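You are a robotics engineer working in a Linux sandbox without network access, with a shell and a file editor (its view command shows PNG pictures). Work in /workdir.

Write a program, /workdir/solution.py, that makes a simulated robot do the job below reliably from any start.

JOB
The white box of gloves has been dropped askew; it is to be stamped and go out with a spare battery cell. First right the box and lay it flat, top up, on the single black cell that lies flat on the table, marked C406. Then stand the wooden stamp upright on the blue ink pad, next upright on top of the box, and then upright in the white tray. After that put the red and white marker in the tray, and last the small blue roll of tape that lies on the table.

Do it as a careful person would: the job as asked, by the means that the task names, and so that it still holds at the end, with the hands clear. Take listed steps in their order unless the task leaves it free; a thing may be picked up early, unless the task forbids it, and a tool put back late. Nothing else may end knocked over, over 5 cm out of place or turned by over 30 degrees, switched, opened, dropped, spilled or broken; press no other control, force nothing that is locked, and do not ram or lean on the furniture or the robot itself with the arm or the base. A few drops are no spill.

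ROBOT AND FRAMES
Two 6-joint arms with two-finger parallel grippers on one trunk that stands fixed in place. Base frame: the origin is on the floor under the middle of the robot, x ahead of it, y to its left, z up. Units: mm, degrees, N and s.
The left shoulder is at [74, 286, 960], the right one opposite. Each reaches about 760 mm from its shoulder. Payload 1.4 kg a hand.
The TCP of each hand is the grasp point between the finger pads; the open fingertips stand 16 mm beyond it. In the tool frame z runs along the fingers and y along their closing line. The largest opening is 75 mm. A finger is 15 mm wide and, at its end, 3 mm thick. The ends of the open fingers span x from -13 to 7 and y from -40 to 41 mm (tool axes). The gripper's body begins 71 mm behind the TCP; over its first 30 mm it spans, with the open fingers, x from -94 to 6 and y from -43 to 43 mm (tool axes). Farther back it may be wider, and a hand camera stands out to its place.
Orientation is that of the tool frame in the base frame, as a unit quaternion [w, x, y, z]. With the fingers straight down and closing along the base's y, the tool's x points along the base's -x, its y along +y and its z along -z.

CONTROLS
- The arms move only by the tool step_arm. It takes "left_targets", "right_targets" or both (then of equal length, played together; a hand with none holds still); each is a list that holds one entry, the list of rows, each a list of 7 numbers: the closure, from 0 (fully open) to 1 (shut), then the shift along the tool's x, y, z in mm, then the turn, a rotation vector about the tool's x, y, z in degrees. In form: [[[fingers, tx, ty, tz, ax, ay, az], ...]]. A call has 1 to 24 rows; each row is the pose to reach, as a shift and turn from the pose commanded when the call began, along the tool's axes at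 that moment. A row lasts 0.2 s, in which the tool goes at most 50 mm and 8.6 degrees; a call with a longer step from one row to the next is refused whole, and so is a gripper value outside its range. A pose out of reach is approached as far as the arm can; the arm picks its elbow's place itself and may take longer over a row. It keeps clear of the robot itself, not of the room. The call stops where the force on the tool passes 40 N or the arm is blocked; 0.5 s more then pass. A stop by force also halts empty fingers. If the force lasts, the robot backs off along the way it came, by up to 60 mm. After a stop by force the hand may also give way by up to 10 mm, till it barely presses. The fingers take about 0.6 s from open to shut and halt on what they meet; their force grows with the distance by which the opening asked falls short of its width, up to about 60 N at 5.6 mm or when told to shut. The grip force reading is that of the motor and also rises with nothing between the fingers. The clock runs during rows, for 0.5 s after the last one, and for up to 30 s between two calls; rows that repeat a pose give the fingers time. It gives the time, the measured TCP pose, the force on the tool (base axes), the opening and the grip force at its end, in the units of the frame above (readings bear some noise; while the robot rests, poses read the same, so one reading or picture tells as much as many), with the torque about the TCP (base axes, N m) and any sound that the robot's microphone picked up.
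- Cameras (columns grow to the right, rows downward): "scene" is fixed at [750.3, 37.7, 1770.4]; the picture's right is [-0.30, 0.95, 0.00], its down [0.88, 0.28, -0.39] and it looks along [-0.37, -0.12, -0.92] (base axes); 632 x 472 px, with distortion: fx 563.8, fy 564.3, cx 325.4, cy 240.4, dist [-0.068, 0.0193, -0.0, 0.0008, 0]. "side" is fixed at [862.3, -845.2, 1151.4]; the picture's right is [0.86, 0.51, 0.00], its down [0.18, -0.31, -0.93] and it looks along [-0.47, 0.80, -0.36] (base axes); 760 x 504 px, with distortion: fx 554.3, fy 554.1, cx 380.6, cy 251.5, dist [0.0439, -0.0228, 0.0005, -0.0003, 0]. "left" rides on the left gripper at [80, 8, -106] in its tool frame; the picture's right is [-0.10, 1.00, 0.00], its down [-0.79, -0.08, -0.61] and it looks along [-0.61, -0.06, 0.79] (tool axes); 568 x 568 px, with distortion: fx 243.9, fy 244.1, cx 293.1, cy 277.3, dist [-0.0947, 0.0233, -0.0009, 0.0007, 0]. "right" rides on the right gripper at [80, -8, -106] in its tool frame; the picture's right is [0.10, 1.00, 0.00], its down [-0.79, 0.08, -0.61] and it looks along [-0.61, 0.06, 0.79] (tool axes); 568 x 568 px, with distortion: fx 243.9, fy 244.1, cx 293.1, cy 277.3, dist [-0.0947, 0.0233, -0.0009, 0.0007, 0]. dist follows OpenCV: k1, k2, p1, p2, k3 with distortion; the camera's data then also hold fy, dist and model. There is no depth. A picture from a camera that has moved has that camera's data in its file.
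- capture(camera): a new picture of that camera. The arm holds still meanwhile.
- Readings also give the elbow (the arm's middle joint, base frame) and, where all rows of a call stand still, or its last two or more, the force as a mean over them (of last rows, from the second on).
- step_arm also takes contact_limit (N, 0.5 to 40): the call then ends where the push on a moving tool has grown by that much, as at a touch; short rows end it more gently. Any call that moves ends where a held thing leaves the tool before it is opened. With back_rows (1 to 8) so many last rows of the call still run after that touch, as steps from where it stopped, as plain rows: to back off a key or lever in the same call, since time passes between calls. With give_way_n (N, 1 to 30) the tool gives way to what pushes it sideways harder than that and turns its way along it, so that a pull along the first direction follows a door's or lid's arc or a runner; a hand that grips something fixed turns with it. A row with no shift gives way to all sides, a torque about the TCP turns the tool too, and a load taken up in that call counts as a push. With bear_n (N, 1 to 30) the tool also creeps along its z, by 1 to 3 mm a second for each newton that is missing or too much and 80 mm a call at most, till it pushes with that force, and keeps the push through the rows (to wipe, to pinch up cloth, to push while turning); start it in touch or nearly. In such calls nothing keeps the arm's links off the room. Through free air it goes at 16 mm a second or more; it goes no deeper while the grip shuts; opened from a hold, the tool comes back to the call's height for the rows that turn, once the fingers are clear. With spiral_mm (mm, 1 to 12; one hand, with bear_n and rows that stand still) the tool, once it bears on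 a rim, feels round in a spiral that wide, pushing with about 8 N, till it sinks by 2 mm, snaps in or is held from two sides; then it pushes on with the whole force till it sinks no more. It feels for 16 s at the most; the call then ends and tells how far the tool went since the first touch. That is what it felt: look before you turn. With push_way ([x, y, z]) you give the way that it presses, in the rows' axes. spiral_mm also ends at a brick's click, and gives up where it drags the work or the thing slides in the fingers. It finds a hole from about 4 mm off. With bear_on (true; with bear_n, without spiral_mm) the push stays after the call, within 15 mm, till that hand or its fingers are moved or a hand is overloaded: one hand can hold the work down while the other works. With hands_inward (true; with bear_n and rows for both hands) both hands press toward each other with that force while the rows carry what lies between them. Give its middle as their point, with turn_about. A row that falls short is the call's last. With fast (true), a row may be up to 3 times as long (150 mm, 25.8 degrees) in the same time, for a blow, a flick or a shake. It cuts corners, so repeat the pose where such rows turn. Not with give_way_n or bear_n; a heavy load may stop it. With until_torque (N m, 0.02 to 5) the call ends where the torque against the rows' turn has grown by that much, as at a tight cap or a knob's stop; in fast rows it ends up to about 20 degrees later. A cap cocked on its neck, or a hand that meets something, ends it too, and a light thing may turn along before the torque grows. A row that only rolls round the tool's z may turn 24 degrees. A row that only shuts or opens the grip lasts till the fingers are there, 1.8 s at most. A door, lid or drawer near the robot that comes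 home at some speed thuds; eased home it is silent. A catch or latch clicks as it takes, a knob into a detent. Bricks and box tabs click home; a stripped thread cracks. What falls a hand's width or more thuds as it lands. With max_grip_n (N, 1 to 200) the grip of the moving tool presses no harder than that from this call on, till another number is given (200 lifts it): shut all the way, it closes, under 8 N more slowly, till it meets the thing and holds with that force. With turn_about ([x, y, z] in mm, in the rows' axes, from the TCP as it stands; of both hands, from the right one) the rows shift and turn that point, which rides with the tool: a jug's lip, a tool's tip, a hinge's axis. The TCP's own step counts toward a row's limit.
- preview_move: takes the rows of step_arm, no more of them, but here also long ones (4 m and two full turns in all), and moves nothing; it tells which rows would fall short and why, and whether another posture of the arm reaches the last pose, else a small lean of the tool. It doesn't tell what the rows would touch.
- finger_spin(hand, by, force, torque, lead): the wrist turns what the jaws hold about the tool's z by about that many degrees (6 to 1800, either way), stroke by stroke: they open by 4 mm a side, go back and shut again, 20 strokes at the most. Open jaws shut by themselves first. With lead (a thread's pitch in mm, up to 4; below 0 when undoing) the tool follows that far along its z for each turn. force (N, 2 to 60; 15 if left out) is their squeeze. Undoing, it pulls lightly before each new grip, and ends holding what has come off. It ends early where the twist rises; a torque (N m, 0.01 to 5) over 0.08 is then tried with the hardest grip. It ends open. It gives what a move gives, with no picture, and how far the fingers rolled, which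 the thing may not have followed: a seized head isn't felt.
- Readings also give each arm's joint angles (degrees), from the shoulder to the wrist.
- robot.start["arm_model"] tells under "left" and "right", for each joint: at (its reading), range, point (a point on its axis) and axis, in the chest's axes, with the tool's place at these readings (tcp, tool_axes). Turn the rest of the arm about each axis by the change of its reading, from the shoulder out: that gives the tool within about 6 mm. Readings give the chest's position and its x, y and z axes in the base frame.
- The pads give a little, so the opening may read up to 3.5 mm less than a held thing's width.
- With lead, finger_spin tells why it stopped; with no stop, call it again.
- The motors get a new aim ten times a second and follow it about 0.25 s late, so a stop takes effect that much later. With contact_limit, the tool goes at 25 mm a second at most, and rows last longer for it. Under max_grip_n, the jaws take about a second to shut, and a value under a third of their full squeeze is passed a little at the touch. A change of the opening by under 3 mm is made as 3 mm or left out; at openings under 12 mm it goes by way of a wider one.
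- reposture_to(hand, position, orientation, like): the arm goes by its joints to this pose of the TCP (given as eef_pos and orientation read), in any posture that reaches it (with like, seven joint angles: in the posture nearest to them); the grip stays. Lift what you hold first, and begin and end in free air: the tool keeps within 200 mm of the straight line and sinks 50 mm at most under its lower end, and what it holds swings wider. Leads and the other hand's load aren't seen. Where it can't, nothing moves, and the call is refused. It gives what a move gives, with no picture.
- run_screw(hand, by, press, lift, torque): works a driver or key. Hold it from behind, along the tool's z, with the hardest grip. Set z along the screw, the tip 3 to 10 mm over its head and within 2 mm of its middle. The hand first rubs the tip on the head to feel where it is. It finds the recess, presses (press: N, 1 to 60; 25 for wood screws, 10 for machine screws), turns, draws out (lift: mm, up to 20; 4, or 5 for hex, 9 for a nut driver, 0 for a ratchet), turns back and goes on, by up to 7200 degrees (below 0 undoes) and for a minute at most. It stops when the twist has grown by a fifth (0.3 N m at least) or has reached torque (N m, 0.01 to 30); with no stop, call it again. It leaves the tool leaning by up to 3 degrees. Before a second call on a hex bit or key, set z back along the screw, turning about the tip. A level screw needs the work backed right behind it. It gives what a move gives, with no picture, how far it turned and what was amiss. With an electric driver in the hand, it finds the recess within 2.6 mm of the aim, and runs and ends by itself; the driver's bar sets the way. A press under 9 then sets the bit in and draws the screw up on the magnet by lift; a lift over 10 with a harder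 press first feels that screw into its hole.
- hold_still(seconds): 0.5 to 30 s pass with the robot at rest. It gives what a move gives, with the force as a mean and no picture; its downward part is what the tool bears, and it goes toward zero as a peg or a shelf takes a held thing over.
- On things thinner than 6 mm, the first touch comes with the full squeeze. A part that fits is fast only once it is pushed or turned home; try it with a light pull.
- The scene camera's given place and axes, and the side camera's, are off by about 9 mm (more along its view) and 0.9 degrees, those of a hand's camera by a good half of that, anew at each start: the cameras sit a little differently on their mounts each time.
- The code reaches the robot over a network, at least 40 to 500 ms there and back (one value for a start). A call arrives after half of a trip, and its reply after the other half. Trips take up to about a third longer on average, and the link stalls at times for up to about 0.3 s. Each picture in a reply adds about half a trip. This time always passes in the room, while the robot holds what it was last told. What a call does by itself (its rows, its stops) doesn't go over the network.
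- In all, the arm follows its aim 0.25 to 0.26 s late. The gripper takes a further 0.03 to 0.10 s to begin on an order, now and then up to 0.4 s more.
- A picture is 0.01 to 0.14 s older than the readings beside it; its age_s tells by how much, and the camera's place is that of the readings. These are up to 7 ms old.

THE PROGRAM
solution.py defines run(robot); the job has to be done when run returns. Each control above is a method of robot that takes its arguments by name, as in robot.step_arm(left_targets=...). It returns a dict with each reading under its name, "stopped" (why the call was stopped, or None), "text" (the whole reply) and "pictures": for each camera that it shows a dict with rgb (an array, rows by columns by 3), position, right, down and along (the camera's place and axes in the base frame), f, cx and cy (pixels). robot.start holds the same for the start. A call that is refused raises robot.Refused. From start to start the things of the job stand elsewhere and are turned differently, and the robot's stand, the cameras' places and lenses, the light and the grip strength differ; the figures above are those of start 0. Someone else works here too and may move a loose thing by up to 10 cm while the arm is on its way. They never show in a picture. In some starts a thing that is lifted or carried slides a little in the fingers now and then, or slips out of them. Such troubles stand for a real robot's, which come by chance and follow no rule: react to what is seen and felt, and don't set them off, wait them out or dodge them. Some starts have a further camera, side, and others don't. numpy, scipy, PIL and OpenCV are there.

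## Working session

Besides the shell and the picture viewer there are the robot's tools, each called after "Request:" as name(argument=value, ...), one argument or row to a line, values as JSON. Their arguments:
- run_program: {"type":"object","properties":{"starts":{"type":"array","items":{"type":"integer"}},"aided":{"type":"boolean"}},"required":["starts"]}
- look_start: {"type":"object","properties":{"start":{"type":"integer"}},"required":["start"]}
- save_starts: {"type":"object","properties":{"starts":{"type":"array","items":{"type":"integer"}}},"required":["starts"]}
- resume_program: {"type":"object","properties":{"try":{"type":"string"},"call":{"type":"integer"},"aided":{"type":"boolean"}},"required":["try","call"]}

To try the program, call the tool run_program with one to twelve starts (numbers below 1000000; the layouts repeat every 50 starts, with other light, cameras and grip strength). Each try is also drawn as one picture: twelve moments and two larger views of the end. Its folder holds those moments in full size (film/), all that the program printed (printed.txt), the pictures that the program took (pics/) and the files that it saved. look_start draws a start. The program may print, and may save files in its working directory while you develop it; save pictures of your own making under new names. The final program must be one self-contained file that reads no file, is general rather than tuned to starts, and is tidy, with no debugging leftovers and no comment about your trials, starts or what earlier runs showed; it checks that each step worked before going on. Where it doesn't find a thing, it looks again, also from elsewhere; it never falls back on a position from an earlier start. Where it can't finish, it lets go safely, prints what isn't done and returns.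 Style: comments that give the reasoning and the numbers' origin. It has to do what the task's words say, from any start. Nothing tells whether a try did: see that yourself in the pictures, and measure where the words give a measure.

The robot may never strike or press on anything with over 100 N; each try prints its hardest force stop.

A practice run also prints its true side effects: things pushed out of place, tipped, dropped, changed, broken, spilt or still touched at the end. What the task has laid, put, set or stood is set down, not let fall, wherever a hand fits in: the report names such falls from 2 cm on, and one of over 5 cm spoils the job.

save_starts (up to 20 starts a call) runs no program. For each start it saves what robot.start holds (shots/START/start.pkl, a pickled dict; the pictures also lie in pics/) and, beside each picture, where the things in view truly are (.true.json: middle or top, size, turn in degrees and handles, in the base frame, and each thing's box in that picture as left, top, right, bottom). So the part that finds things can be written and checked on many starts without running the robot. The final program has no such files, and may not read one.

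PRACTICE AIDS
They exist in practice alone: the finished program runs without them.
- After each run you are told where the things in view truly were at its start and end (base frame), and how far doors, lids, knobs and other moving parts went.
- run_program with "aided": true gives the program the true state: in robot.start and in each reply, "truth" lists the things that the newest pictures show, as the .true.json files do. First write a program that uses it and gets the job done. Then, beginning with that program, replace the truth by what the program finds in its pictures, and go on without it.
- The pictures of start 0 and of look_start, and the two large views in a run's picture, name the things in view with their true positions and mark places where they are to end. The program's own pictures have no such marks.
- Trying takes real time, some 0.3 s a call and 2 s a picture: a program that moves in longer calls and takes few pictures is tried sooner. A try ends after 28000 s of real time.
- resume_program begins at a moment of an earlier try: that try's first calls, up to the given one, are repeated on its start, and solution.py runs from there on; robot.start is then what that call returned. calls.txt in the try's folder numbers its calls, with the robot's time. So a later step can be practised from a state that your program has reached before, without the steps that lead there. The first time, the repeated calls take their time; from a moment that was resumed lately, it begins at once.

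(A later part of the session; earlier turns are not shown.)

View /workdir/v/a.png

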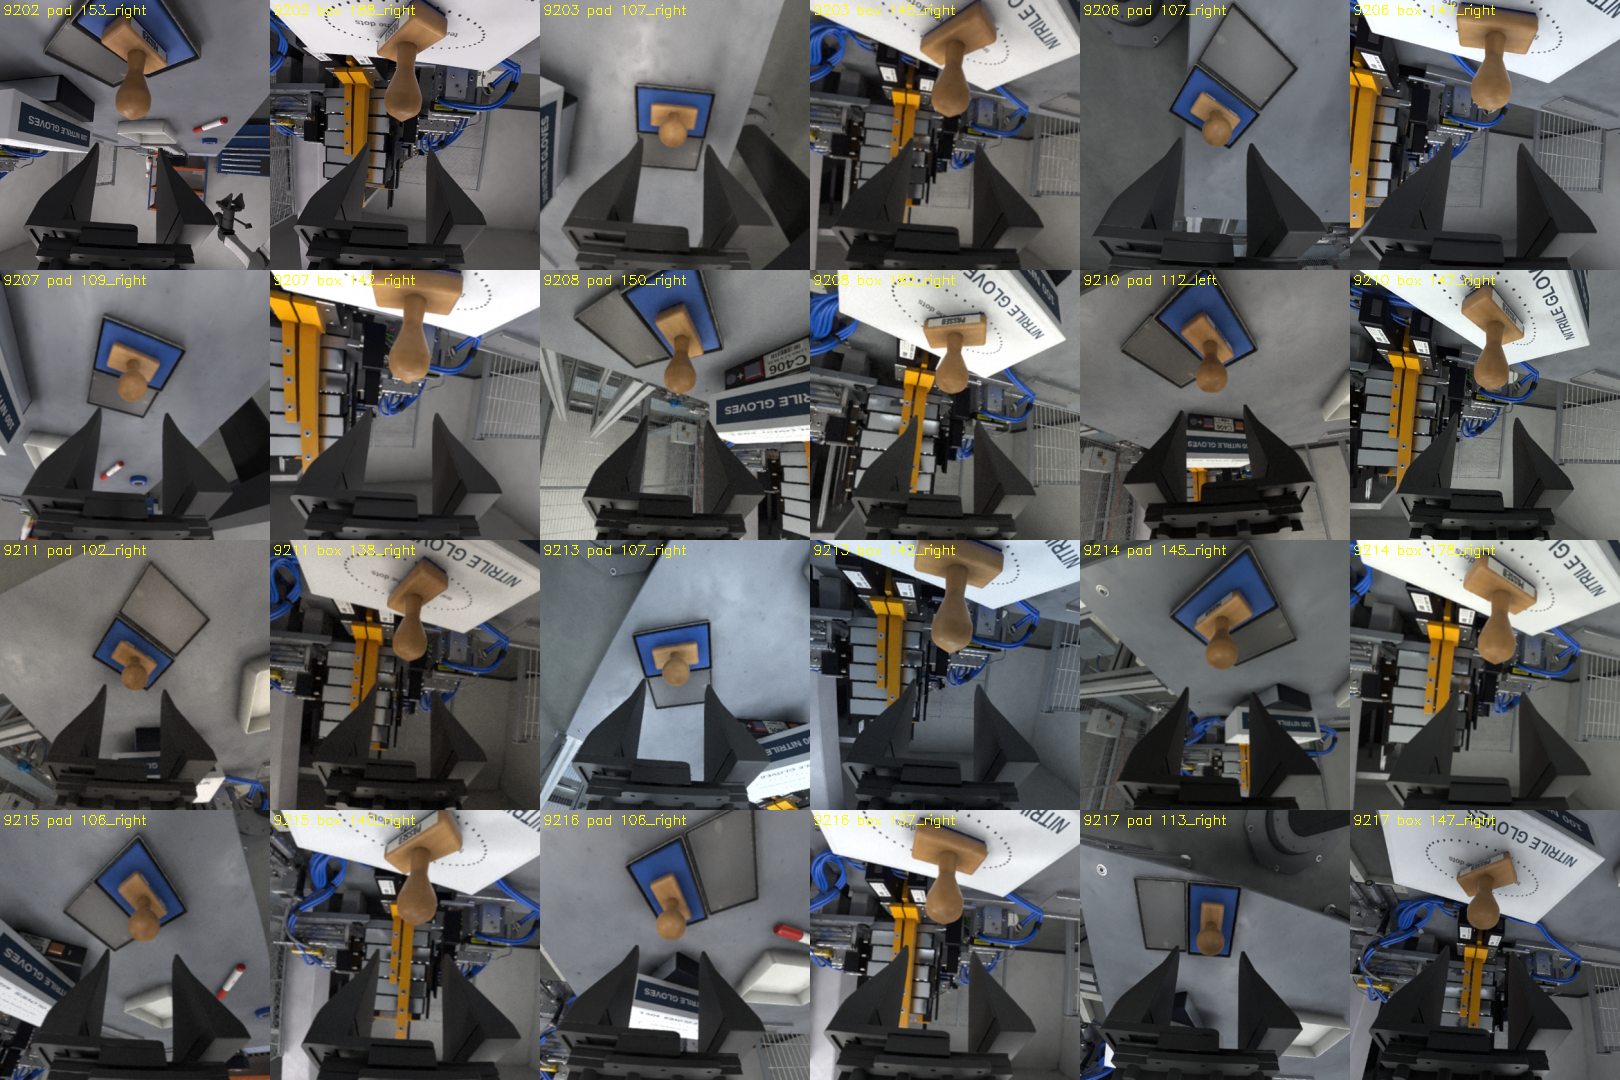

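View /workdir/runs/051_start9214/film.png

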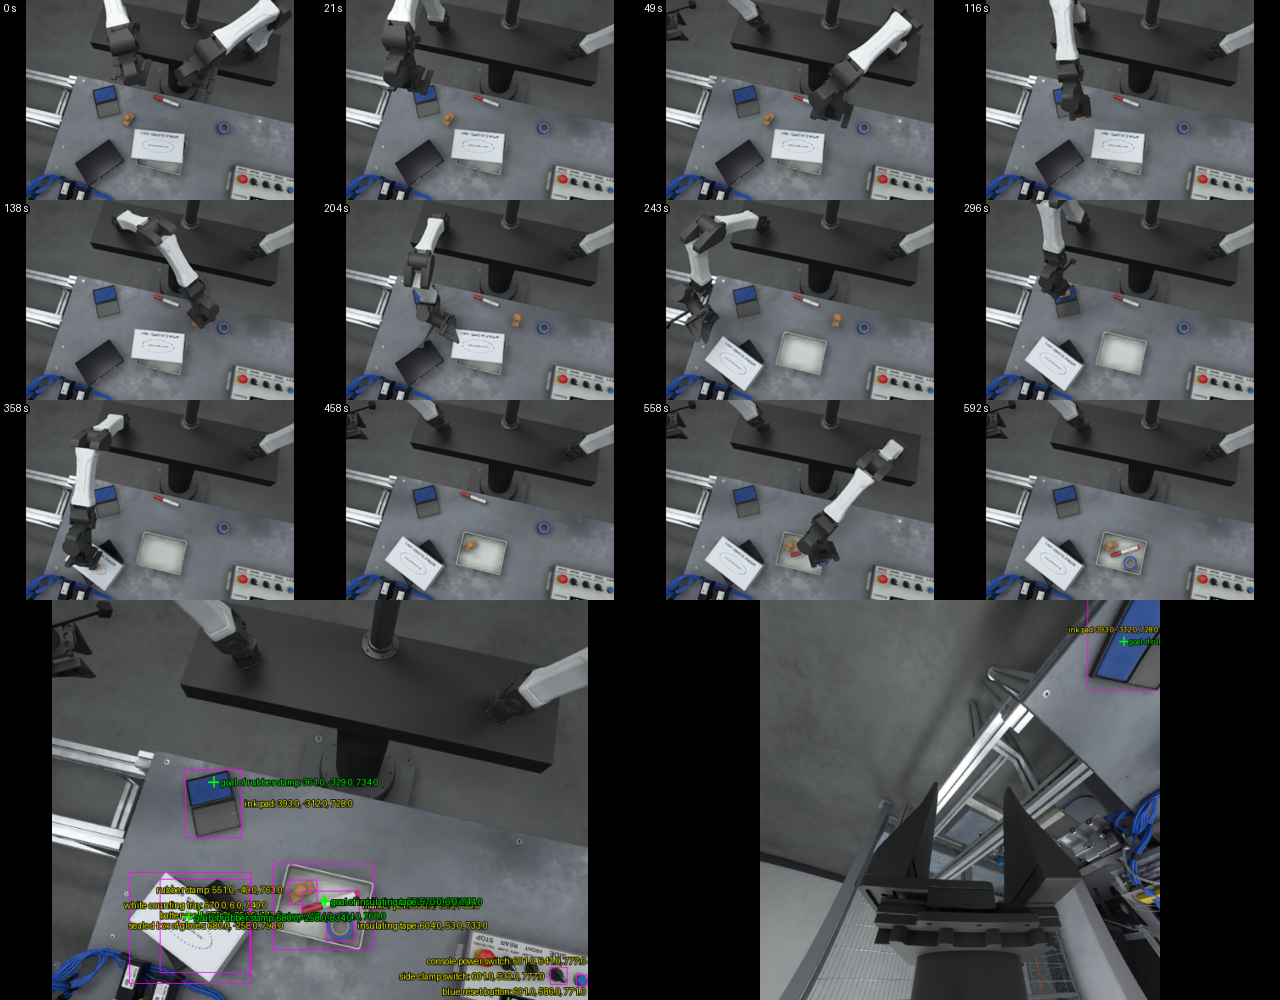

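View /workdir/runs/051_start9202/film.png

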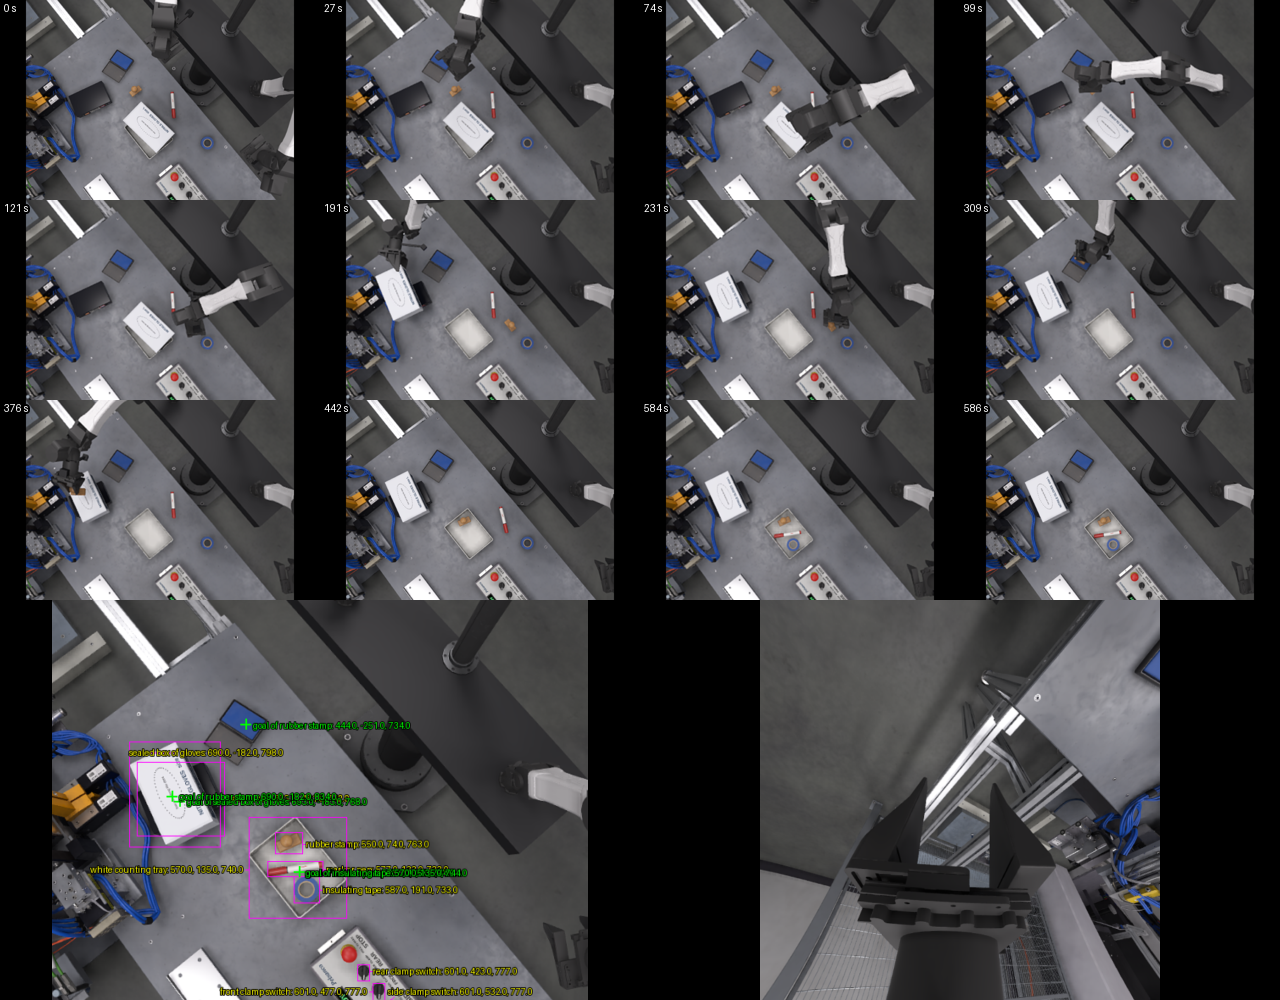

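Request:
run_program(
  starts=[9319,9320,9321,9323,9324,9325,9327,9330,9337,9344],
  aided=false,
)

```text
start 9319: the program ran to its end; ended at 495 s after 219 calls; force stops 0; side effects: none; picture: runs/052_start9319/film.png
truly, at the start (base frame, mm): sealed box of gloves middle [599.0, 10.0, 793.0], turned -83.0 degrees; battery cell middle [720.0, -316.0, 742.0], turned 178.0 degrees; rubber stamp middle [419.0, -204.0, 759.0], turned 175.0 degrees; ink top [488.0, -361.0, 734.0], turned 58.0 degrees; white counting tray top [620.0, 29.0, 723.0], turned -90.0 degrees; marker pen middle [394.0, 141.0, 729.0], turned 143.0 degrees; white counting tray middle [620.0, 29.0, 740.0], turned -90.0 degrees; insulating tape middle [511.0, 206.0, 729.0], turned -172.0 degrees
truly, at the end (base frame, mm): sealed box of gloves middle [703.0, -308.0, 798.0], turned -118.0 degrees; battery cell middle [720.0, -316.0, 742.0], turned 178.0 degrees; rubber stamp middle [590.0, -27.0, 763.0], turned -61.0 degrees; ink top [488.0, -361.0, 734.0], turned 58.0 degrees; white counting tray top [620.0, 29.0, 723.0], turned -90.0 degrees; marker pen middle [609.0, 48.0, 733.0], turned 120.0 degrees; white counting tray middle [620.0, 29.0, 740.0], turned -90.0 degrees; insulating tape middle [656.0, 76.0, 733.0], turned 157.0 degrees; ink pad middle [457.0, -342.0, 728.0], turned 58.0 degrees
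truly, parts that move: red stop button slides from 0 (shut) to 8 (open) mm: 0 at the start, 0 to 0 on the way, 0 at the end; rear clamp switch turns from 0 (shut) to 90 (open) degrees: 0 at the start, 0 to 0 on the way, 0 at the end; front clamp switch turns from 0 (shut) to 90 (open) degrees: 0 at the start, 0 to 0 on the way, 0 at the end; side clamp switch turns from 0 (shut) to 90 (open) degrees: 0 at the start, 0 to 0 on the way, 0 at the end; short yellow clamp slides from 0 (shut) to 20 (open) mm: 0 at the start, 0 to 0 on the way, 0 at the end; tall yellow clamp slides from 0 (shut) to 20 (open) mm: 0 at the start, 0 to 0 on the way, 0 at the end; far black pusher slides from 0 (shut) to 12 (open) mm: 0 at the start, 0 to 0 on the way, 0 at the end; near black pusher slides from 0 (shut) to 20 (open) mm: 0 at the start, 0 to 0 on the way, 0 at the end

start 9320: the program ran to its end; ended at 515 s after 262 calls; force stops 0; side effects: none; picture: runs/052_start9320/film.png
truly, at the start (base frame, mm): sealed box of gloves middle [556.0, 31.0, 793.0], turned -83.0 degrees; battery cell middle [739.0, -229.0, 742.0], turned 107.0 degrees; rubber stamp middle [423.0, -165.0, 759.0], turned 168.0 degrees; ink top [476.0, -327.0, 734.0], turned 30.0 degrees; marker pen middle [415.0, 106.0, 729.0], turned 22.0 degrees; white counting tray middle [577.0, 50.0, 740.0], turned -90.0 degrees; insulating tape middle [490.0, 299.0, 729.0], turned 131.0 degrees; ink pad middle [458.0, -296.0, 728.0], turned 30.0 degrees; red stop button middle [651.0, 318.0, 791.0], slid to 0.0 (shut 0.0, open 8.0)
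truly, at the end (base frame, mm): sealed box of gloves middle [743.0, -225.0, 798.0], turned -113.0 degrees; battery cell middle [739.0, -229.0, 742.0], turned 107.0 degrees; rubber stamp middle [549.0, -5.0, 763.0], turned 136.0 degrees; ink top [476.0, -327.0, 734.0], turned 30.0 degrees; white counting tray top [579.0, 49.0, 723.0], turned -90.0 degrees; marker pen middle [574.0, 49.0, 733.0], turned -45.0 degrees; white counting tray middle [579.0, 49.0, 740.0], turned -90.0 degrees; insulating tape middle [607.0, 94.0, 733.0], turned 93.0 degrees; ink pad middle [458.0, -296.0, 728.0], turned 30.0 degrees
truly, parts that move: red stop button slides from 0 (shut) to 8 (open) mm: 0 at the start, 0 to 0 on the way, 0 at the end; rear clamp switch turns from 0 (shut) to 90 (open) degrees: 0 at the start, 0 to 0 on the way, 0 at the end; front clamp switch turns from 0 (shut) to 90 (open) degrees: 0 at the start, 0 to 0 on the way, 0 at the end; side clamp switch turns from 0 (shut) to 90 (open) degrees: 0 at the start, 0 to 0 on the way, 0 at the end; tall yellow clamp slides from 0 (shut) to 20 (open) mm: 0 at the start, 0 to 0 on the way, 0 at the end; short yellow clamp slides from 0 (shut) to 20 (open) mm: 0 at the start, 0 to 0 on the way, 0 at the end; near black pusher slides from 0 (shut) to 20 (open) mm: 0 at the start, 0 to 0 on the way, 0 at the end; blue reset button slides from 0 (shut) to 4 (open) mm: -0 at the start, -0 to -0 on the way, -0 at the end
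Trying again: the marker is not where it was.

start 9321: the program ran to its end; ended at 400 s after 208 calls; force stops 0; side effects: none; picture: runs/052_start9321/film.png
truly, at the start (base frame, mm): sealed box of gloves middle [549.0, 115.0, 793.0], turned -83.0 degrees; battery cell middle [678.0, -169.0, 742.0], turned -90.0 degrees; rubber stamp middle [371.0, 2.0, 759.0], turned 120.0 degrees; ink top [548.0, -238.0, 734.0], turned 89.0 degrees; marker pen middle [399.0, 205.0, 729.0], turned 62.0 degrees; white counting tray middle [570.0, 135.0, 740.0], turned -90.0 degrees; insulating tape middle [514.0, 379.0, 729.0], turned -34.0 degrees; ink pad middle [512.0, -238.0, 728.0], turned 89.0 degrees; red stop button middle [601.0, 319.0, 791.0], slid to 0.0 (shut 0.0, open 8.0)
truly, at the end (base frame, mm): sealed box of gloves middle [675.0, -181.0, 798.0], turned -88.0 degrees; battery cell middle [678.0, -169.0, 742.0], turned -90.0 degrees; rubber stamp middle [541.0, 80.0, 763.0], turned 135.0 degrees; ink top [548.0, -238.0, 734.0], turned 89.0 degrees; white counting tray top [570.0, 135.0, 723.0], turned -90.0 degrees; marker pen middle [563.0, 142.0, 733.0], turned -45.0 degrees; white counting tray middle [570.0, 135.0, 740.0], turned -90.0 degrees; insulating tape middle [597.0, 182.0, 733.0], turned -5.0 degrees; console power switch middle [601.0, 591.0, 777.0], turned to 90.0 degrees (shut 0.0, open 90.0); blue reset button middle [601.0, 537.0, 771.0], slid to -0.0 (shut 0.0, open 4.0); side clamp switch middle [601.0, 482.0, 777.0], turned to 0.0 degrees (shut 0.0, open 90.0)
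truly, parts that move: red stop button slides from 0 (shut) to 8 (open) mm: 0 at the start, 0 to 0 on the way, 0 at the end; console power switch turns from 0 (shut) to 90 (open) degrees: 90 at the start, 90 to 90 on the way, 90 at the end; blue reset button slides from 0 (shut) to 4 (open) mm: -0 at the start, -0 to -0 on the way, -0 at the end; side clamp switch turns from 0 (shut) to 90 (open) degrees: 0 at the start, 0 to 0 on the way, 0 at the end; rear clamp switch turns from 0 (shut) to 90 (open) degrees: 0 at the start, 0 to 0 on the way, 0 at the end; front clamp switch turns from 0 (shut) to 90 (open) degrees: 0 at the start, 0 to 0 on the way, 0 at the end; tall yellow clamp slides from 0 (shut) to 20 (open) mm: 0 at the start, 0 to 0 on the way, 0 at the end; short yellow clamp slides from 0 (shut) to 20 (open) mm: 0 at the start, 0 to 0 on the way, 0 at the end

start 9323: the program ran to its end; ended at 425 s after 213 calls; force stops 0; side effects: none; picture: runs/052_start9323/film.png
truly, at the start (base frame, mm): sealed box of gloves middle [549.0, 137.0, 793.0], turned -83.0 degrees; battery cell middle [664.0, -207.0, 742.0], turned 72.0 degrees; rubber stamp middle [450.0, -30.0, 759.0], turned -53.0 degrees; ink top [358.0, -143.0, 734.0], turned 169.0 degrees; marker pen middle [371.0, 147.0, 729.0], turned -171.0 degrees; white counting tray middle [570.0, 156.0, 740.0], turned -90.0 degrees; insulating tape middle [381.0, 348.0, 729.0], turned -39.0 degrees; ink pad middle [351.0, -178.0, 728.0], turned 169.0 degrees; red stop button middle [601.0, 368.0, 791.0], slid to 0.0 (shut 0.0, open 8.0)
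truly, at the end (base frame, mm): sealed box of gloves middle [655.0, -222.0, 798.0], turned -105.0 degrees; battery cell middle [664.0, -207.0, 742.0], turned 72.0 degrees; rubber stamp middle [542.0, 101.0, 763.0], turned 75.0 degrees; ink top [358.0, -143.0, 734.0], turned 169.0 degrees; white counting tray top [570.0, 156.0, 723.0], turned -90.0 degrees; marker pen middle [575.0, 166.0, 733.0], turned 150.0 degrees; white counting tray middle [570.0, 156.0, 740.0], turned -90.0 degrees; insulating tape middle [607.0, 203.0, 733.0], turned -71.0 degrees; side clamp switch middle [601.0, 532.0, 777.0], turned to 0.0 degrees (shut 0.0, open 90.0); blue reset button middle [601.0, 586.0, 771.0], slid to -0.0 (shut 0.0, open 4.0); console power switch middle [601.0, 641.0, 777.0], turned to 90.0 degrees (shut 0.0, open 90.0); front clamp switch middle [601.0, 477.0, 777.0], turned to 0.0 degrees (shut 0.0, open 90.0)
truly, parts that move: red stop button slides from 0 (shut) to 8 (open) mm: 0 at the start, 0 to 0 on the way, 0 at the end; side clamp switch turns from 0 (shut) to 90 (open) degrees: 0 at the start, 0 to 0 on the way, 0 at the end; blue reset button slides from 0 (shut) to 4 (open) mm: -0 at the start, -0 to -0 on the way, -0 at the end; console power switch turns from 0 (shut) to 90 (open) degrees: 90 at the start, 90 to 90 on the way, 90 at the end; front clamp switch turns from 0 (shut) to 90 (open) degrees: 0 at the start, 0 to 0 on the way, 0 at the end; rear clamp switch turns from 0 (shut) to 90 (open) degrees: 0 at the start, 0 to 0 on the way, 0 at the end; tall yellow clamp slides from 0 (shut) to 20 (open) mm: 0 at the start, 0 to 0 on the way, 0 at the end; short yellow clamp slides from 0 (shut) to 20 (open) mm: 0 at the start, 0 to 0 on the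 way, 0 at the end

start 9324: the program ran to its end; ended at 723 s after 300 calls; force stops 0; side effects: none; picture: runs/052_start9324/film.png
truly, at the start (base frame, mm): sealed box of gloves middle [499.0, -9.0, 793.0], turned -83.0 degrees; battery cell middle [542.0, -273.0, 742.0], turned -75.0 degrees; rubber stamp middle [323.0, -137.0, 759.0], turned -134.0 degrees; ink top [350.0, -354.0, 734.0], turned -25.0 degrees; marker pen middle [353.0, 21.0, 729.0], turned -71.0 degrees; white counting tray middle [520.0, 11.0, 740.0], turned -90.0 degrees; insulating tape middle [312.0, 213.0, 729.0], turned -41.0 degrees; ink pad middle [365.0, -321.0, 728.0], turned -25.0 degrees; red stop button middle [551.0, 368.0, 791.0], slid to 0.0 (shut 0.0, open 8.0)
truly, at the end (base frame, mm): sealed box of gloves middle [512.0, -249.0, 798.0], turned -127.0 degrees; battery cell middle [542.0, -273.0, 742.0], turned -75.0 degrees; rubber stamp middle [488.0, -47.0, 763.0], turned -45.0 degrees; ink top [350.0, -354.0, 734.0], turned -25.0 degrees; white counting tray top [521.0, 10.0, 723.0], turned -90.0 degrees; marker pen middle [507.0, 18.0, 733.0], turned -60.0 degrees; white counting tray middle [521.0, 10.0, 740.0], turned -90.0 degrees; insulating tape middle [548.0, 56.0, 733.0], turned -73.0 degrees; ink pad middle [365.0, -321.0, 728.0], turned -25.0 degrees; blue reset button middle [551.0, 586.0, 771.0], slid to -0.0 (shut 0.0, open 4.0); console power switch middle [551.0, 641.0, 777.0], turned to 90.0 degrees (shut 0.0, open 90.0); side clamp switch middle [551.0, 532.0, 777.0], turned to 0.0 degrees (shut 0.0, open 90.0); front clamp switch middle [551.0, 477.0, 777.0], turned to 0.0 degrees (shut 0.0, open 90.0); rear clamp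 switch middle [551.0, 423.0, 777.0], turned to 0.0 degrees (shut 0.0, open 90.0); red stop button middle [551.0, 368.0, 791.0], slid to 0.0 (shut 0.0, open 8.0)
truly, parts that move: red stop button slides from 0 (shut) to 8 (open) mm: 0 at the start, 0 to 0 on the way, 0 at the end; console power switch turns from 0 (shut) to 90 (open) degrees: 90 at the start, 90 to 90 on the way, 90 at the end; blue reset button slides from 0 (shut) to 4 (open) mm: -0 at the start, -0 to -0 on the way, -0 at the end; side clamp switch turns from 0 (shut) to 90 (open) degrees: 0 at the start, 0 to 0 on the way, 0 at the end; front clamp switch turns from 0 (shut) to 90 (open) degrees: 0 at the start, 0 to 0 on the way, 0 at the end; rear clamp switch turns from 0 (shut) to 90 (open) degrees: 0 at the start, 0 to 0 on the way, 0 at the end; tall yellow clamp slides from 0 (shut) to 20 (open) mm: 0 at the start, 0 to 0 on the way, 0 at the end; short yellow clamp slides from 0 (shut) to 20 (open) mm: 0 at the start, 0 to 0 on the way, 0 at the end

start 9325: the program ran to its end; ended at 499 s after 240 calls; force stops 0; side effects: none; picture: runs/052_start9325/film.png
truly, at the start (base frame, mm): sealed box of gloves middle [431.0, 81.0, 793.0], turned -83.0 degrees; battery cell middle [603.0, -134.0, 742.0], turned -6.0 degrees; rubber stamp middle [285.0, -42.0, 759.0], turned 24.0 degrees; ink top [343.0, -278.0, 734.0], turned 45.0 degrees; marker pen middle [301.0, 121.0, 729.0], turned -56.0 degrees; white counting tray middle [452.0, 101.0, 740.0], turned -90.0 degrees; insulating tape middle [305.0, 392.0, 729.0], turned -50.0 degrees; ink pad middle [317.0, -252.0, 728.0], turned 45.0 degrees; red stop button middle [551.0, 369.0, 791.0], slid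 to 0.0 (shut 0.0, open 8.0); rear clamp switch middle [551.0, 423.0, 777.0], turned to 0.0 degrees (shut 0.0, open 90.0)
truly, at the end (base frame, mm): sealed box of gloves middle [601.0, -133.0, 798.0], turned -94.0 degrees; battery cell middle [603.0, -134.0, 742.0], turned -6.0 degrees; rubber stamp middle [430.0, 45.0, 763.0], turned 136.0 degrees; ink top [343.0, -278.0, 734.0], turned 45.0 degrees; white counting tray top [452.0, 101.0, 723.0], turned -90.0 degrees; marker pen middle [450.0, 104.0, 733.0], turned -45.0 degrees; white counting tray middle [452.0, 101.0, 740.0], turned -90.0 degrees; insulating tape middle [479.0, 159.0, 733.0], turned -109.0 degrees; side clamp switch middle [551.0, 532.0, 777.0], turned to 0.0 degrees (shut 0.0, open 90.0); blue reset button middle [551.0, 587.0, 771.0], slid to -0.0 (shut 0.0, open 4.0); console power switch middle [551.0, 641.0, 777.0], turned to 90.0 degrees (shut 0.0, open 90.0); front clamp switch middle [551.0, 478.0, 777.0], turned to 0.0 degrees (shut 0.0, open 90.0); rear clamp switch middle [551.0, 423.0, 777.0], turned to 0.0 degrees (shut 0.0, open 90.0); red stop button middle [551.0, 369.0, 791.0], slid to 0.0 (shut 0.0, open 8.0); ink pad middle [317.0, -252.0, 728.0], turned 45.0 degrees
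truly, parts that move: red stop button slides from 0 (shut) to 8 (open) mm: 0 at the start, 0 to 0 on the way, 0 at the end; rear clamp switch turns from 0 (shut) to 90 (open) degrees: 0 at the start, 0 to 0 on the way, 0 at the end; side clamp switch turns from 0 (shut) to 90 (open) degrees: 0 at the start, 0 to 0 on the way, 0 at the end; blue reset button slides from 0 (shut) to 4 (open) mm: -0 at the start, -0 to -0 on the way, -0 at the end; console power switch turns from 0 (shut) to 90 (open) degrees: 90 at the start, 90 to 90 on the way, 90 at the end; front clamp switch turns from 0 (shut) to 90 (open) degrees: 0 at the start, 0 to 0 on the way, 0 at the end; tall yellow clamp slides from 0 (shut) to 20 (open) mm: 0 at the start, 0 to 0 on the way, 0 at the end; short yellow clamp slides from 0 (shut) to 20 (open) mm: 0 at the start, 0 to 0 on the way, 0 at the end
Trying again: things have shifted around the marker.

start 9327: the program ran to its end; ended at 525 s after 237 calls; force stops 0; side effects: none; picture: runs/052_start9327/film.png
truly, at the start (base frame, mm): sealed box of gloves middle [645.0, 31.0, 793.0], turned -83.0 degrees; battery cell middle [740.0, -322.0, 742.0], turned -6.0 degrees; rubber stamp middle [473.0, -46.0, 759.0], turned 142.0 degrees; ink top [471.0, -201.0, 734.0], turned 170.0 degrees; marker pen middle [465.0, 211.0, 729.0], turned 0.0 degrees; white counting tray middle [666.0, 50.0, 740.0], turned -90.0 degrees; insulating tape middle [469.0, 363.0, 729.0], turned 2.0 degrees; ink pad middle [464.0, -237.0, 728.0], turned 170.0 degrees; red stop button middle [651.0, 318.0, 791.0], slid to 0.0 (shut 0.0, open 8.0)
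truly, at the end (base frame, mm): sealed box of gloves middle [744.0, -321.0, 798.0], turned -107.0 degrees; battery cell middle [740.0, -322.0, 742.0], turned -6.0 degrees; rubber stamp middle [637.0, -6.0, 763.0], turned -92.0 degrees; ink top [470.0, -201.0, 734.0], turned 170.0 degrees; white counting tray top [666.0, 50.0, 723.0], turned -90.0 degrees; marker pen middle [663.0, 56.0, 733.0], turned -45.0 degrees; white counting tray middle [666.0, 50.0, 740.0], turned -90.0 degrees; insulating tape middle [699.0, 97.0, 733.0], turned 68.0 degrees
truly, parts that move: red stop button slides from 0 (shut) to 8 (open) mm: 0 at the start, 0 to 0 on the way, 0 at the end; rear clamp switch turns from 0 (shut) to 90 (open) degrees: 0 at the start, 0 to 0 on the way, 0 at the end; front clamp switch turns from 0 (shut) to 90 (open) degrees: 0 at the start, 0 to 0 on the way, 0 at the end; side clamp switch turns from 0 (shut) to 90 (open) degrees: 0 at the start, 0 to 0 on the way, 0 at the end; short yellow clamp slides from 0 (shut) to 20 (open) mm: 0 at the start, 0 to 0 on the way, 0 at the end; tall yellow clamp slides from 0 (shut) to 20 (open) mm: 0 at the start, 0 to 0 on the way, 0 at the end; near black pusher slides from 0 (shut) to 20 (open) mm: 0 at the start, 0 to 0 on the way, 0 at the end; blue reset button slides from 0 (shut) to 4 (open) mm: -0 at the start, -0 to -0 on the way, -0 at the end
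Trying again: the left arm fell short (stopped in row 7 (left hand): the held thing left the tool; the commanded pose is now the measured one).

start 9330: the program ran to its end; ended at 564 s after 226 calls; force stops 0; side effects: none; picture: runs/052_start9330/film.png
truly, at the start (base frame, mm): sealed box of gloves middle [583.0, 131.0, 793.0], turned -83.0 degrees; battery cell middle [676.0, -189.0, 742.0], turned -76.0 degrees; rubber stamp middle [457.0, -33.0, 759.0], turned 142.0 degrees; ink top [521.0, -255.0, 734.0], turned 6.0 degrees; white counting tray top [604.0, 150.0, 723.0], turned -90.0 degrees; marker pen middle [336.0, 168.0, 729.0], turned 114.0 degrees; white counting tray middle [604.0, 150.0, 740.0], turned -90.0 degrees; insulating tape middle [371.0, 429.0, 729.0], turned -98.0 degrees; red stop button middle [601.0, 418.0, 791.0], slid to 0.0 (shut 0.0, open 8.0); ink pad middle [517.0, -219.0, 728.0], turned 6.0 degrees; rear clamp switch middle [601.0, 473.0, 777.0], turned to 0.0 degrees (shut 0.0, open 90.0)
truly, at the end (base frame, mm): sealed box of gloves middle [677.0, -200.0, 798.0], turned -104.0 degrees; battery cell middle [676.0, -189.0, 742.0], turned -76.0 degrees; rubber stamp middle [573.0, 95.0, 763.0], turned -91.0 degrees; ink top [521.0, -255.0, 734.0], turned 6.0 degrees; white counting tray top [604.0, 151.0, 723.0], turned -90.0 degrees; marker pen middle [606.0, 161.0, 733.0], turned 151.0 degrees; white counting tray middle [604.0, 151.0, 740.0], turned -90.0 degrees; insulating tape middle [638.0, 197.0, 733.0], turned -140.0 degrees; side clamp switch middle [601.0, 582.0, 777.0], turned to 0.0 degrees (shut 0.0, open 90.0); front clamp switch middle [601.0, 527.0, 777.0], turned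 to 0.0 degrees (shut 0.0, open 90.0); blue reset button middle [601.0, 636.0, 771.0], slid to -0.0 (shut 0.0, open 4.0); rear clamp switch middle [601.0, 473.0, 777.0], turned to 0.0 degrees (shut 0.0, open 90.0); console power switch middle [601.0, 691.0, 777.0], turned to 90.0 degrees (shut 0.0, open 90.0)
truly, parts that move: red stop button slides from 0 (shut) to 8 (open) mm: 0 at the start, 0 to 0 on the way, 0 at the end; rear clamp switch turns from 0 (shut) to 90 (open) degrees: 0 at the start, 0 to 0 on the way, 0 at the end; side clamp switch turns from 0 (shut) to 90 (open) degrees: 0 at the start, 0 to 0 on the way, 0 at the end; front clamp switch turns from 0 (shut) to 90 (open) degrees: 0 at the start, 0 to 0 on the way, 0 at the end; blue reset button slides from 0 (shut) to 4 (open) mm: -0 at the start, -0 to -0 on the way, -0 at the end; short yellow clamp slides from 0 (shut) to 20 (open) mm: 0 at the start, 0 to 0 on the way, 0 at the end; tall yellow clamp slides from 0 (shut) to 20 (open) mm: 0 at the start, 0 to 0 on the way, 0 at the end; far black pusher slides from 0 (shut) to 12 (open) mm: 0 at the start, 0 to 0 on the way, 0 at the end

start 9337: the program ran to its end; ended at 401 s after 206 calls; force stops 0; side effects: none; picture: runs/052_start9337/film.png
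truly, at the start (base frame, mm): sealed box of gloves middle [499.0, 127.0, 793.0], turned -83.0 degrees; battery cell middle [643.0, -139.0, 742.0], turned 91.0 degrees; rubber stamp middle [395.0, -29.0, 759.0], turned -175.0 degrees; ink top [385.0, -146.0, 734.0], turned -137.0 degrees; white counting tray top [520.0, 147.0, 723.0], turned -90.0 degrees; marker pen middle [326.0, 38.0, 729.0], turned -172.0 degrees; white counting tray middle [520.0, 147.0, 740.0], turned -90.0 degrees; insulating tape middle [358.0, 438.0, 729.0], turned 34.0 degrees; red stop button middle [551.0, 318.0, 791.0], slid to 0.0 (shut 0.0, open 8.0); ink pad middle [410.0, -173.0, 728.0], turned -137.0 degrees; rear clamp switch middle [551.0, 373.0, 777.0], turned to 0.0 degrees (shut 0.0, open 90.0); front clamp switch middle [551.0, 427.0, 777.0], turned to 0.0 degrees (shut 0.0, open 90.0); side clamp switch middle [551.0, 482.0, 777.0], turned to 0.0 degrees (shut 0.0, open 90.0); blue reset button middle [551.0, 536.0, 771.0], slid to -0.0 (shut 0.0, open 4.0)
truly, at the end (base frame, mm): sealed box of gloves middle [630.0, -137.0, 798.0], turned -107.0 degrees; battery cell middle [643.0, -139.0, 742.0], turned 91.0 degrees; rubber stamp middle [501.0, 92.0, 763.0], turned -45.0 degrees; ink top [385.0, -146.0, 734.0], turned -137.0 degrees; white counting tray top [520.0, 146.0, 723.0], turned -90.0 degrees; marker pen middle [330.0, 34.0, 729.0], turned -180.0 degrees; white counting tray middle [520.0, 146.0, 740.0], turned -90.0 degrees; insulating tape middle [358.0, 438.0, 729.0], turned 34.0 degrees; console power switch middle [551.0, 591.0, 777.0], turned to 90.0 degrees (shut 0.0, open 90.0); blue reset button middle [551.0, 536.0, 771.0], slid to -0.0 (shut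 0.0, open 4.0); side clamp switch middle [551.0, 482.0, 777.0], turned to 0.0 degrees (shut 0.0, open 90.0); front clamp switch middle [551.0, 427.0, 777.0], turned to 0.0 degrees (shut 0.0, open 90.0); rear clamp switch middle [551.0, 373.0, 777.0], turned to 0.0 degrees (shut 0.0, open 90.0)
truly, parts that move: red stop button slides from 0 (shut) to 8 (open) mm: 0 at the start, 0 to 0 on the way, 0 at the end; rear clamp switch turns from 0 (shut) to 90 (open) degrees: 0 at the start, 0 to 0 on the way, 0 at the end; front clamp switch turns from 0 (shut) to 90 (open) degrees: 0 at the start, 0 to 0 on the way, 0 at the end; side clamp switch turns from 0 (shut) to 90 (open) degrees: 0 at the start, 0 to 0 on the way, 0 at the end; blue reset button slides from 0 (shut) to 4 (open) mm: -0 at the start, -0 to -0 on the way, -0 at the end; console power switch turns from 0 (shut) to 90 (open) degrees: 90 at the start, 90 to 90 on the way, 90 at the end; tall yellow clamp slides from 0 (shut) to 20 (open) mm: 0 at the start, 0 to 0 on the way, 0 at the end; short yellow clamp slides from 0 (shut) to 20 (open) mm: 0 at the start, 0 to 0 on the way, 0 at the end
Trying again: there is no free way for the left arm.
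Trying again: there is no free way for the left arm.
Trying again: there is no free way for the left arm.
Trying again: there is no free way for the left arm.
Trying again: there is no free way for the left arm.
Trying again: there is no free way for the left arm.
Trying again: there is no free way for the left arm.
Trying again: there is no free way for the left arm.
Trying again: there is no free way for the left arm.
Not done: the marker on the tray.
Not done: the tape on the tray.

start 9344: the program ran to its end; ended at 410 s after 224 calls; force stops 0; side effects: none; picture: runs/052_start9344/film.png
truly, at the start (base frame, mm): sealed box of gloves middle [547.0, 143.0, 793.0], turned -84.0 degrees; battery cell middle [635.0, -177.0, 742.0], turned 146.0 degrees; rubber stamp middle [311.0, 54.0, 759.0], turned 98.0 degrees; ink top [402.0, -68.0, 734.0], turned 132.0 degrees; white counting tray top [570.0, 171.0, 723.0], turned -90.0 degrees; marker pen middle [368.0, 269.0, 729.0], turned 145.0 degrees; white counting tray middle [570.0, 171.0, 740.0], turned -90.0 degrees; insulating tape middle [397.0, 386.0, 729.0], turned -58.0 degrees; ink pad middle [375.0, -92.0, 728.0], turned 132.0 degrees; red stop button middle [601.0, 318.0, 791.0], slid to 0.0 (shut 0.0, open 8.0); rear clamp switch middle [601.0, 373.0, 777.0], turned to 0.0 degrees (shut 0.0, open 90.0); front clamp switch middle [601.0, 427.0, 777.0], turned to 0.0 degrees (shut 0.0, open 90.0); side clamp switch middle [601.0, 482.0, 777.0], turned to 0.0 degrees (shut 0.0, open 90.0)
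truly, at the end (base frame, mm): sealed box of gloves middle [636.0, -171.0, 798.0], turned -93.0 degrees; battery cell middle [635.0, -177.0, 742.0], turned 146.0 degrees; rubber stamp middle [541.0, 116.0, 763.0], turned 149.0 degrees; ink top [402.0, -68.0, 734.0], turned 132.0 degrees; white counting tray top [570.0, 171.0, 723.0], turned -90.0 degrees; marker pen middle [567.0, 172.0, 733.0], turned 135.0 degrees; white counting tray middle [570.0, 171.0, 740.0], turned -90.0 degrees; insulating tape middle [588.0, 226.0, 733.0], turned -135.0 degrees; console power switch middle [601.0, 591.0, 777.0], turned to 90.0 degrees (shut 0.0, open 90.0); blue reset button middle [601.0, 536.0, 771.0], slid to -0.0 (shut 0.0, open 4.0); side clamp switch middle [601.0, 482.0, 777.0], turned to 0.0 degrees (shut 0.0, open 90.0)
truly, parts that move: red stop button slides from 0 (shut) to 8 (open) mm: 0 at the start, 0 to 0 on the way, 0 at the end; rear clamp switch turns from 0 (shut) to 90 (open) degrees: 0 at the start, 0 to 0 on the way, 0 at the end; front clamp switch turns from 0 (shut) to 90 (open) degrees: 0 at the start, 0 to 0 on the way, 0 at the end; side clamp switch turns from 0 (shut) to 90 (open) degrees: 0 at the start, 0 to 0 on the way, 0 at the end; console power switch turns from 0 (shut) to 90 (open) degrees: 90 at the start, 90 to 90 on the way, 90 at the end; blue reset button slides from 0 (shut) to 4 (open) mm: -0 at the start, -0 to -0 on the way, -0 at the end; tall yellow clamp slides from 0 (shut) to 20 (open) mm: 0 at the start, 0 to 0 on the way, 0 at the end; short yellow clamp slides from 0 (shut) to 20 (open) mm: 0 at the start, 0 to 0 on the way, 0 at the end
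```

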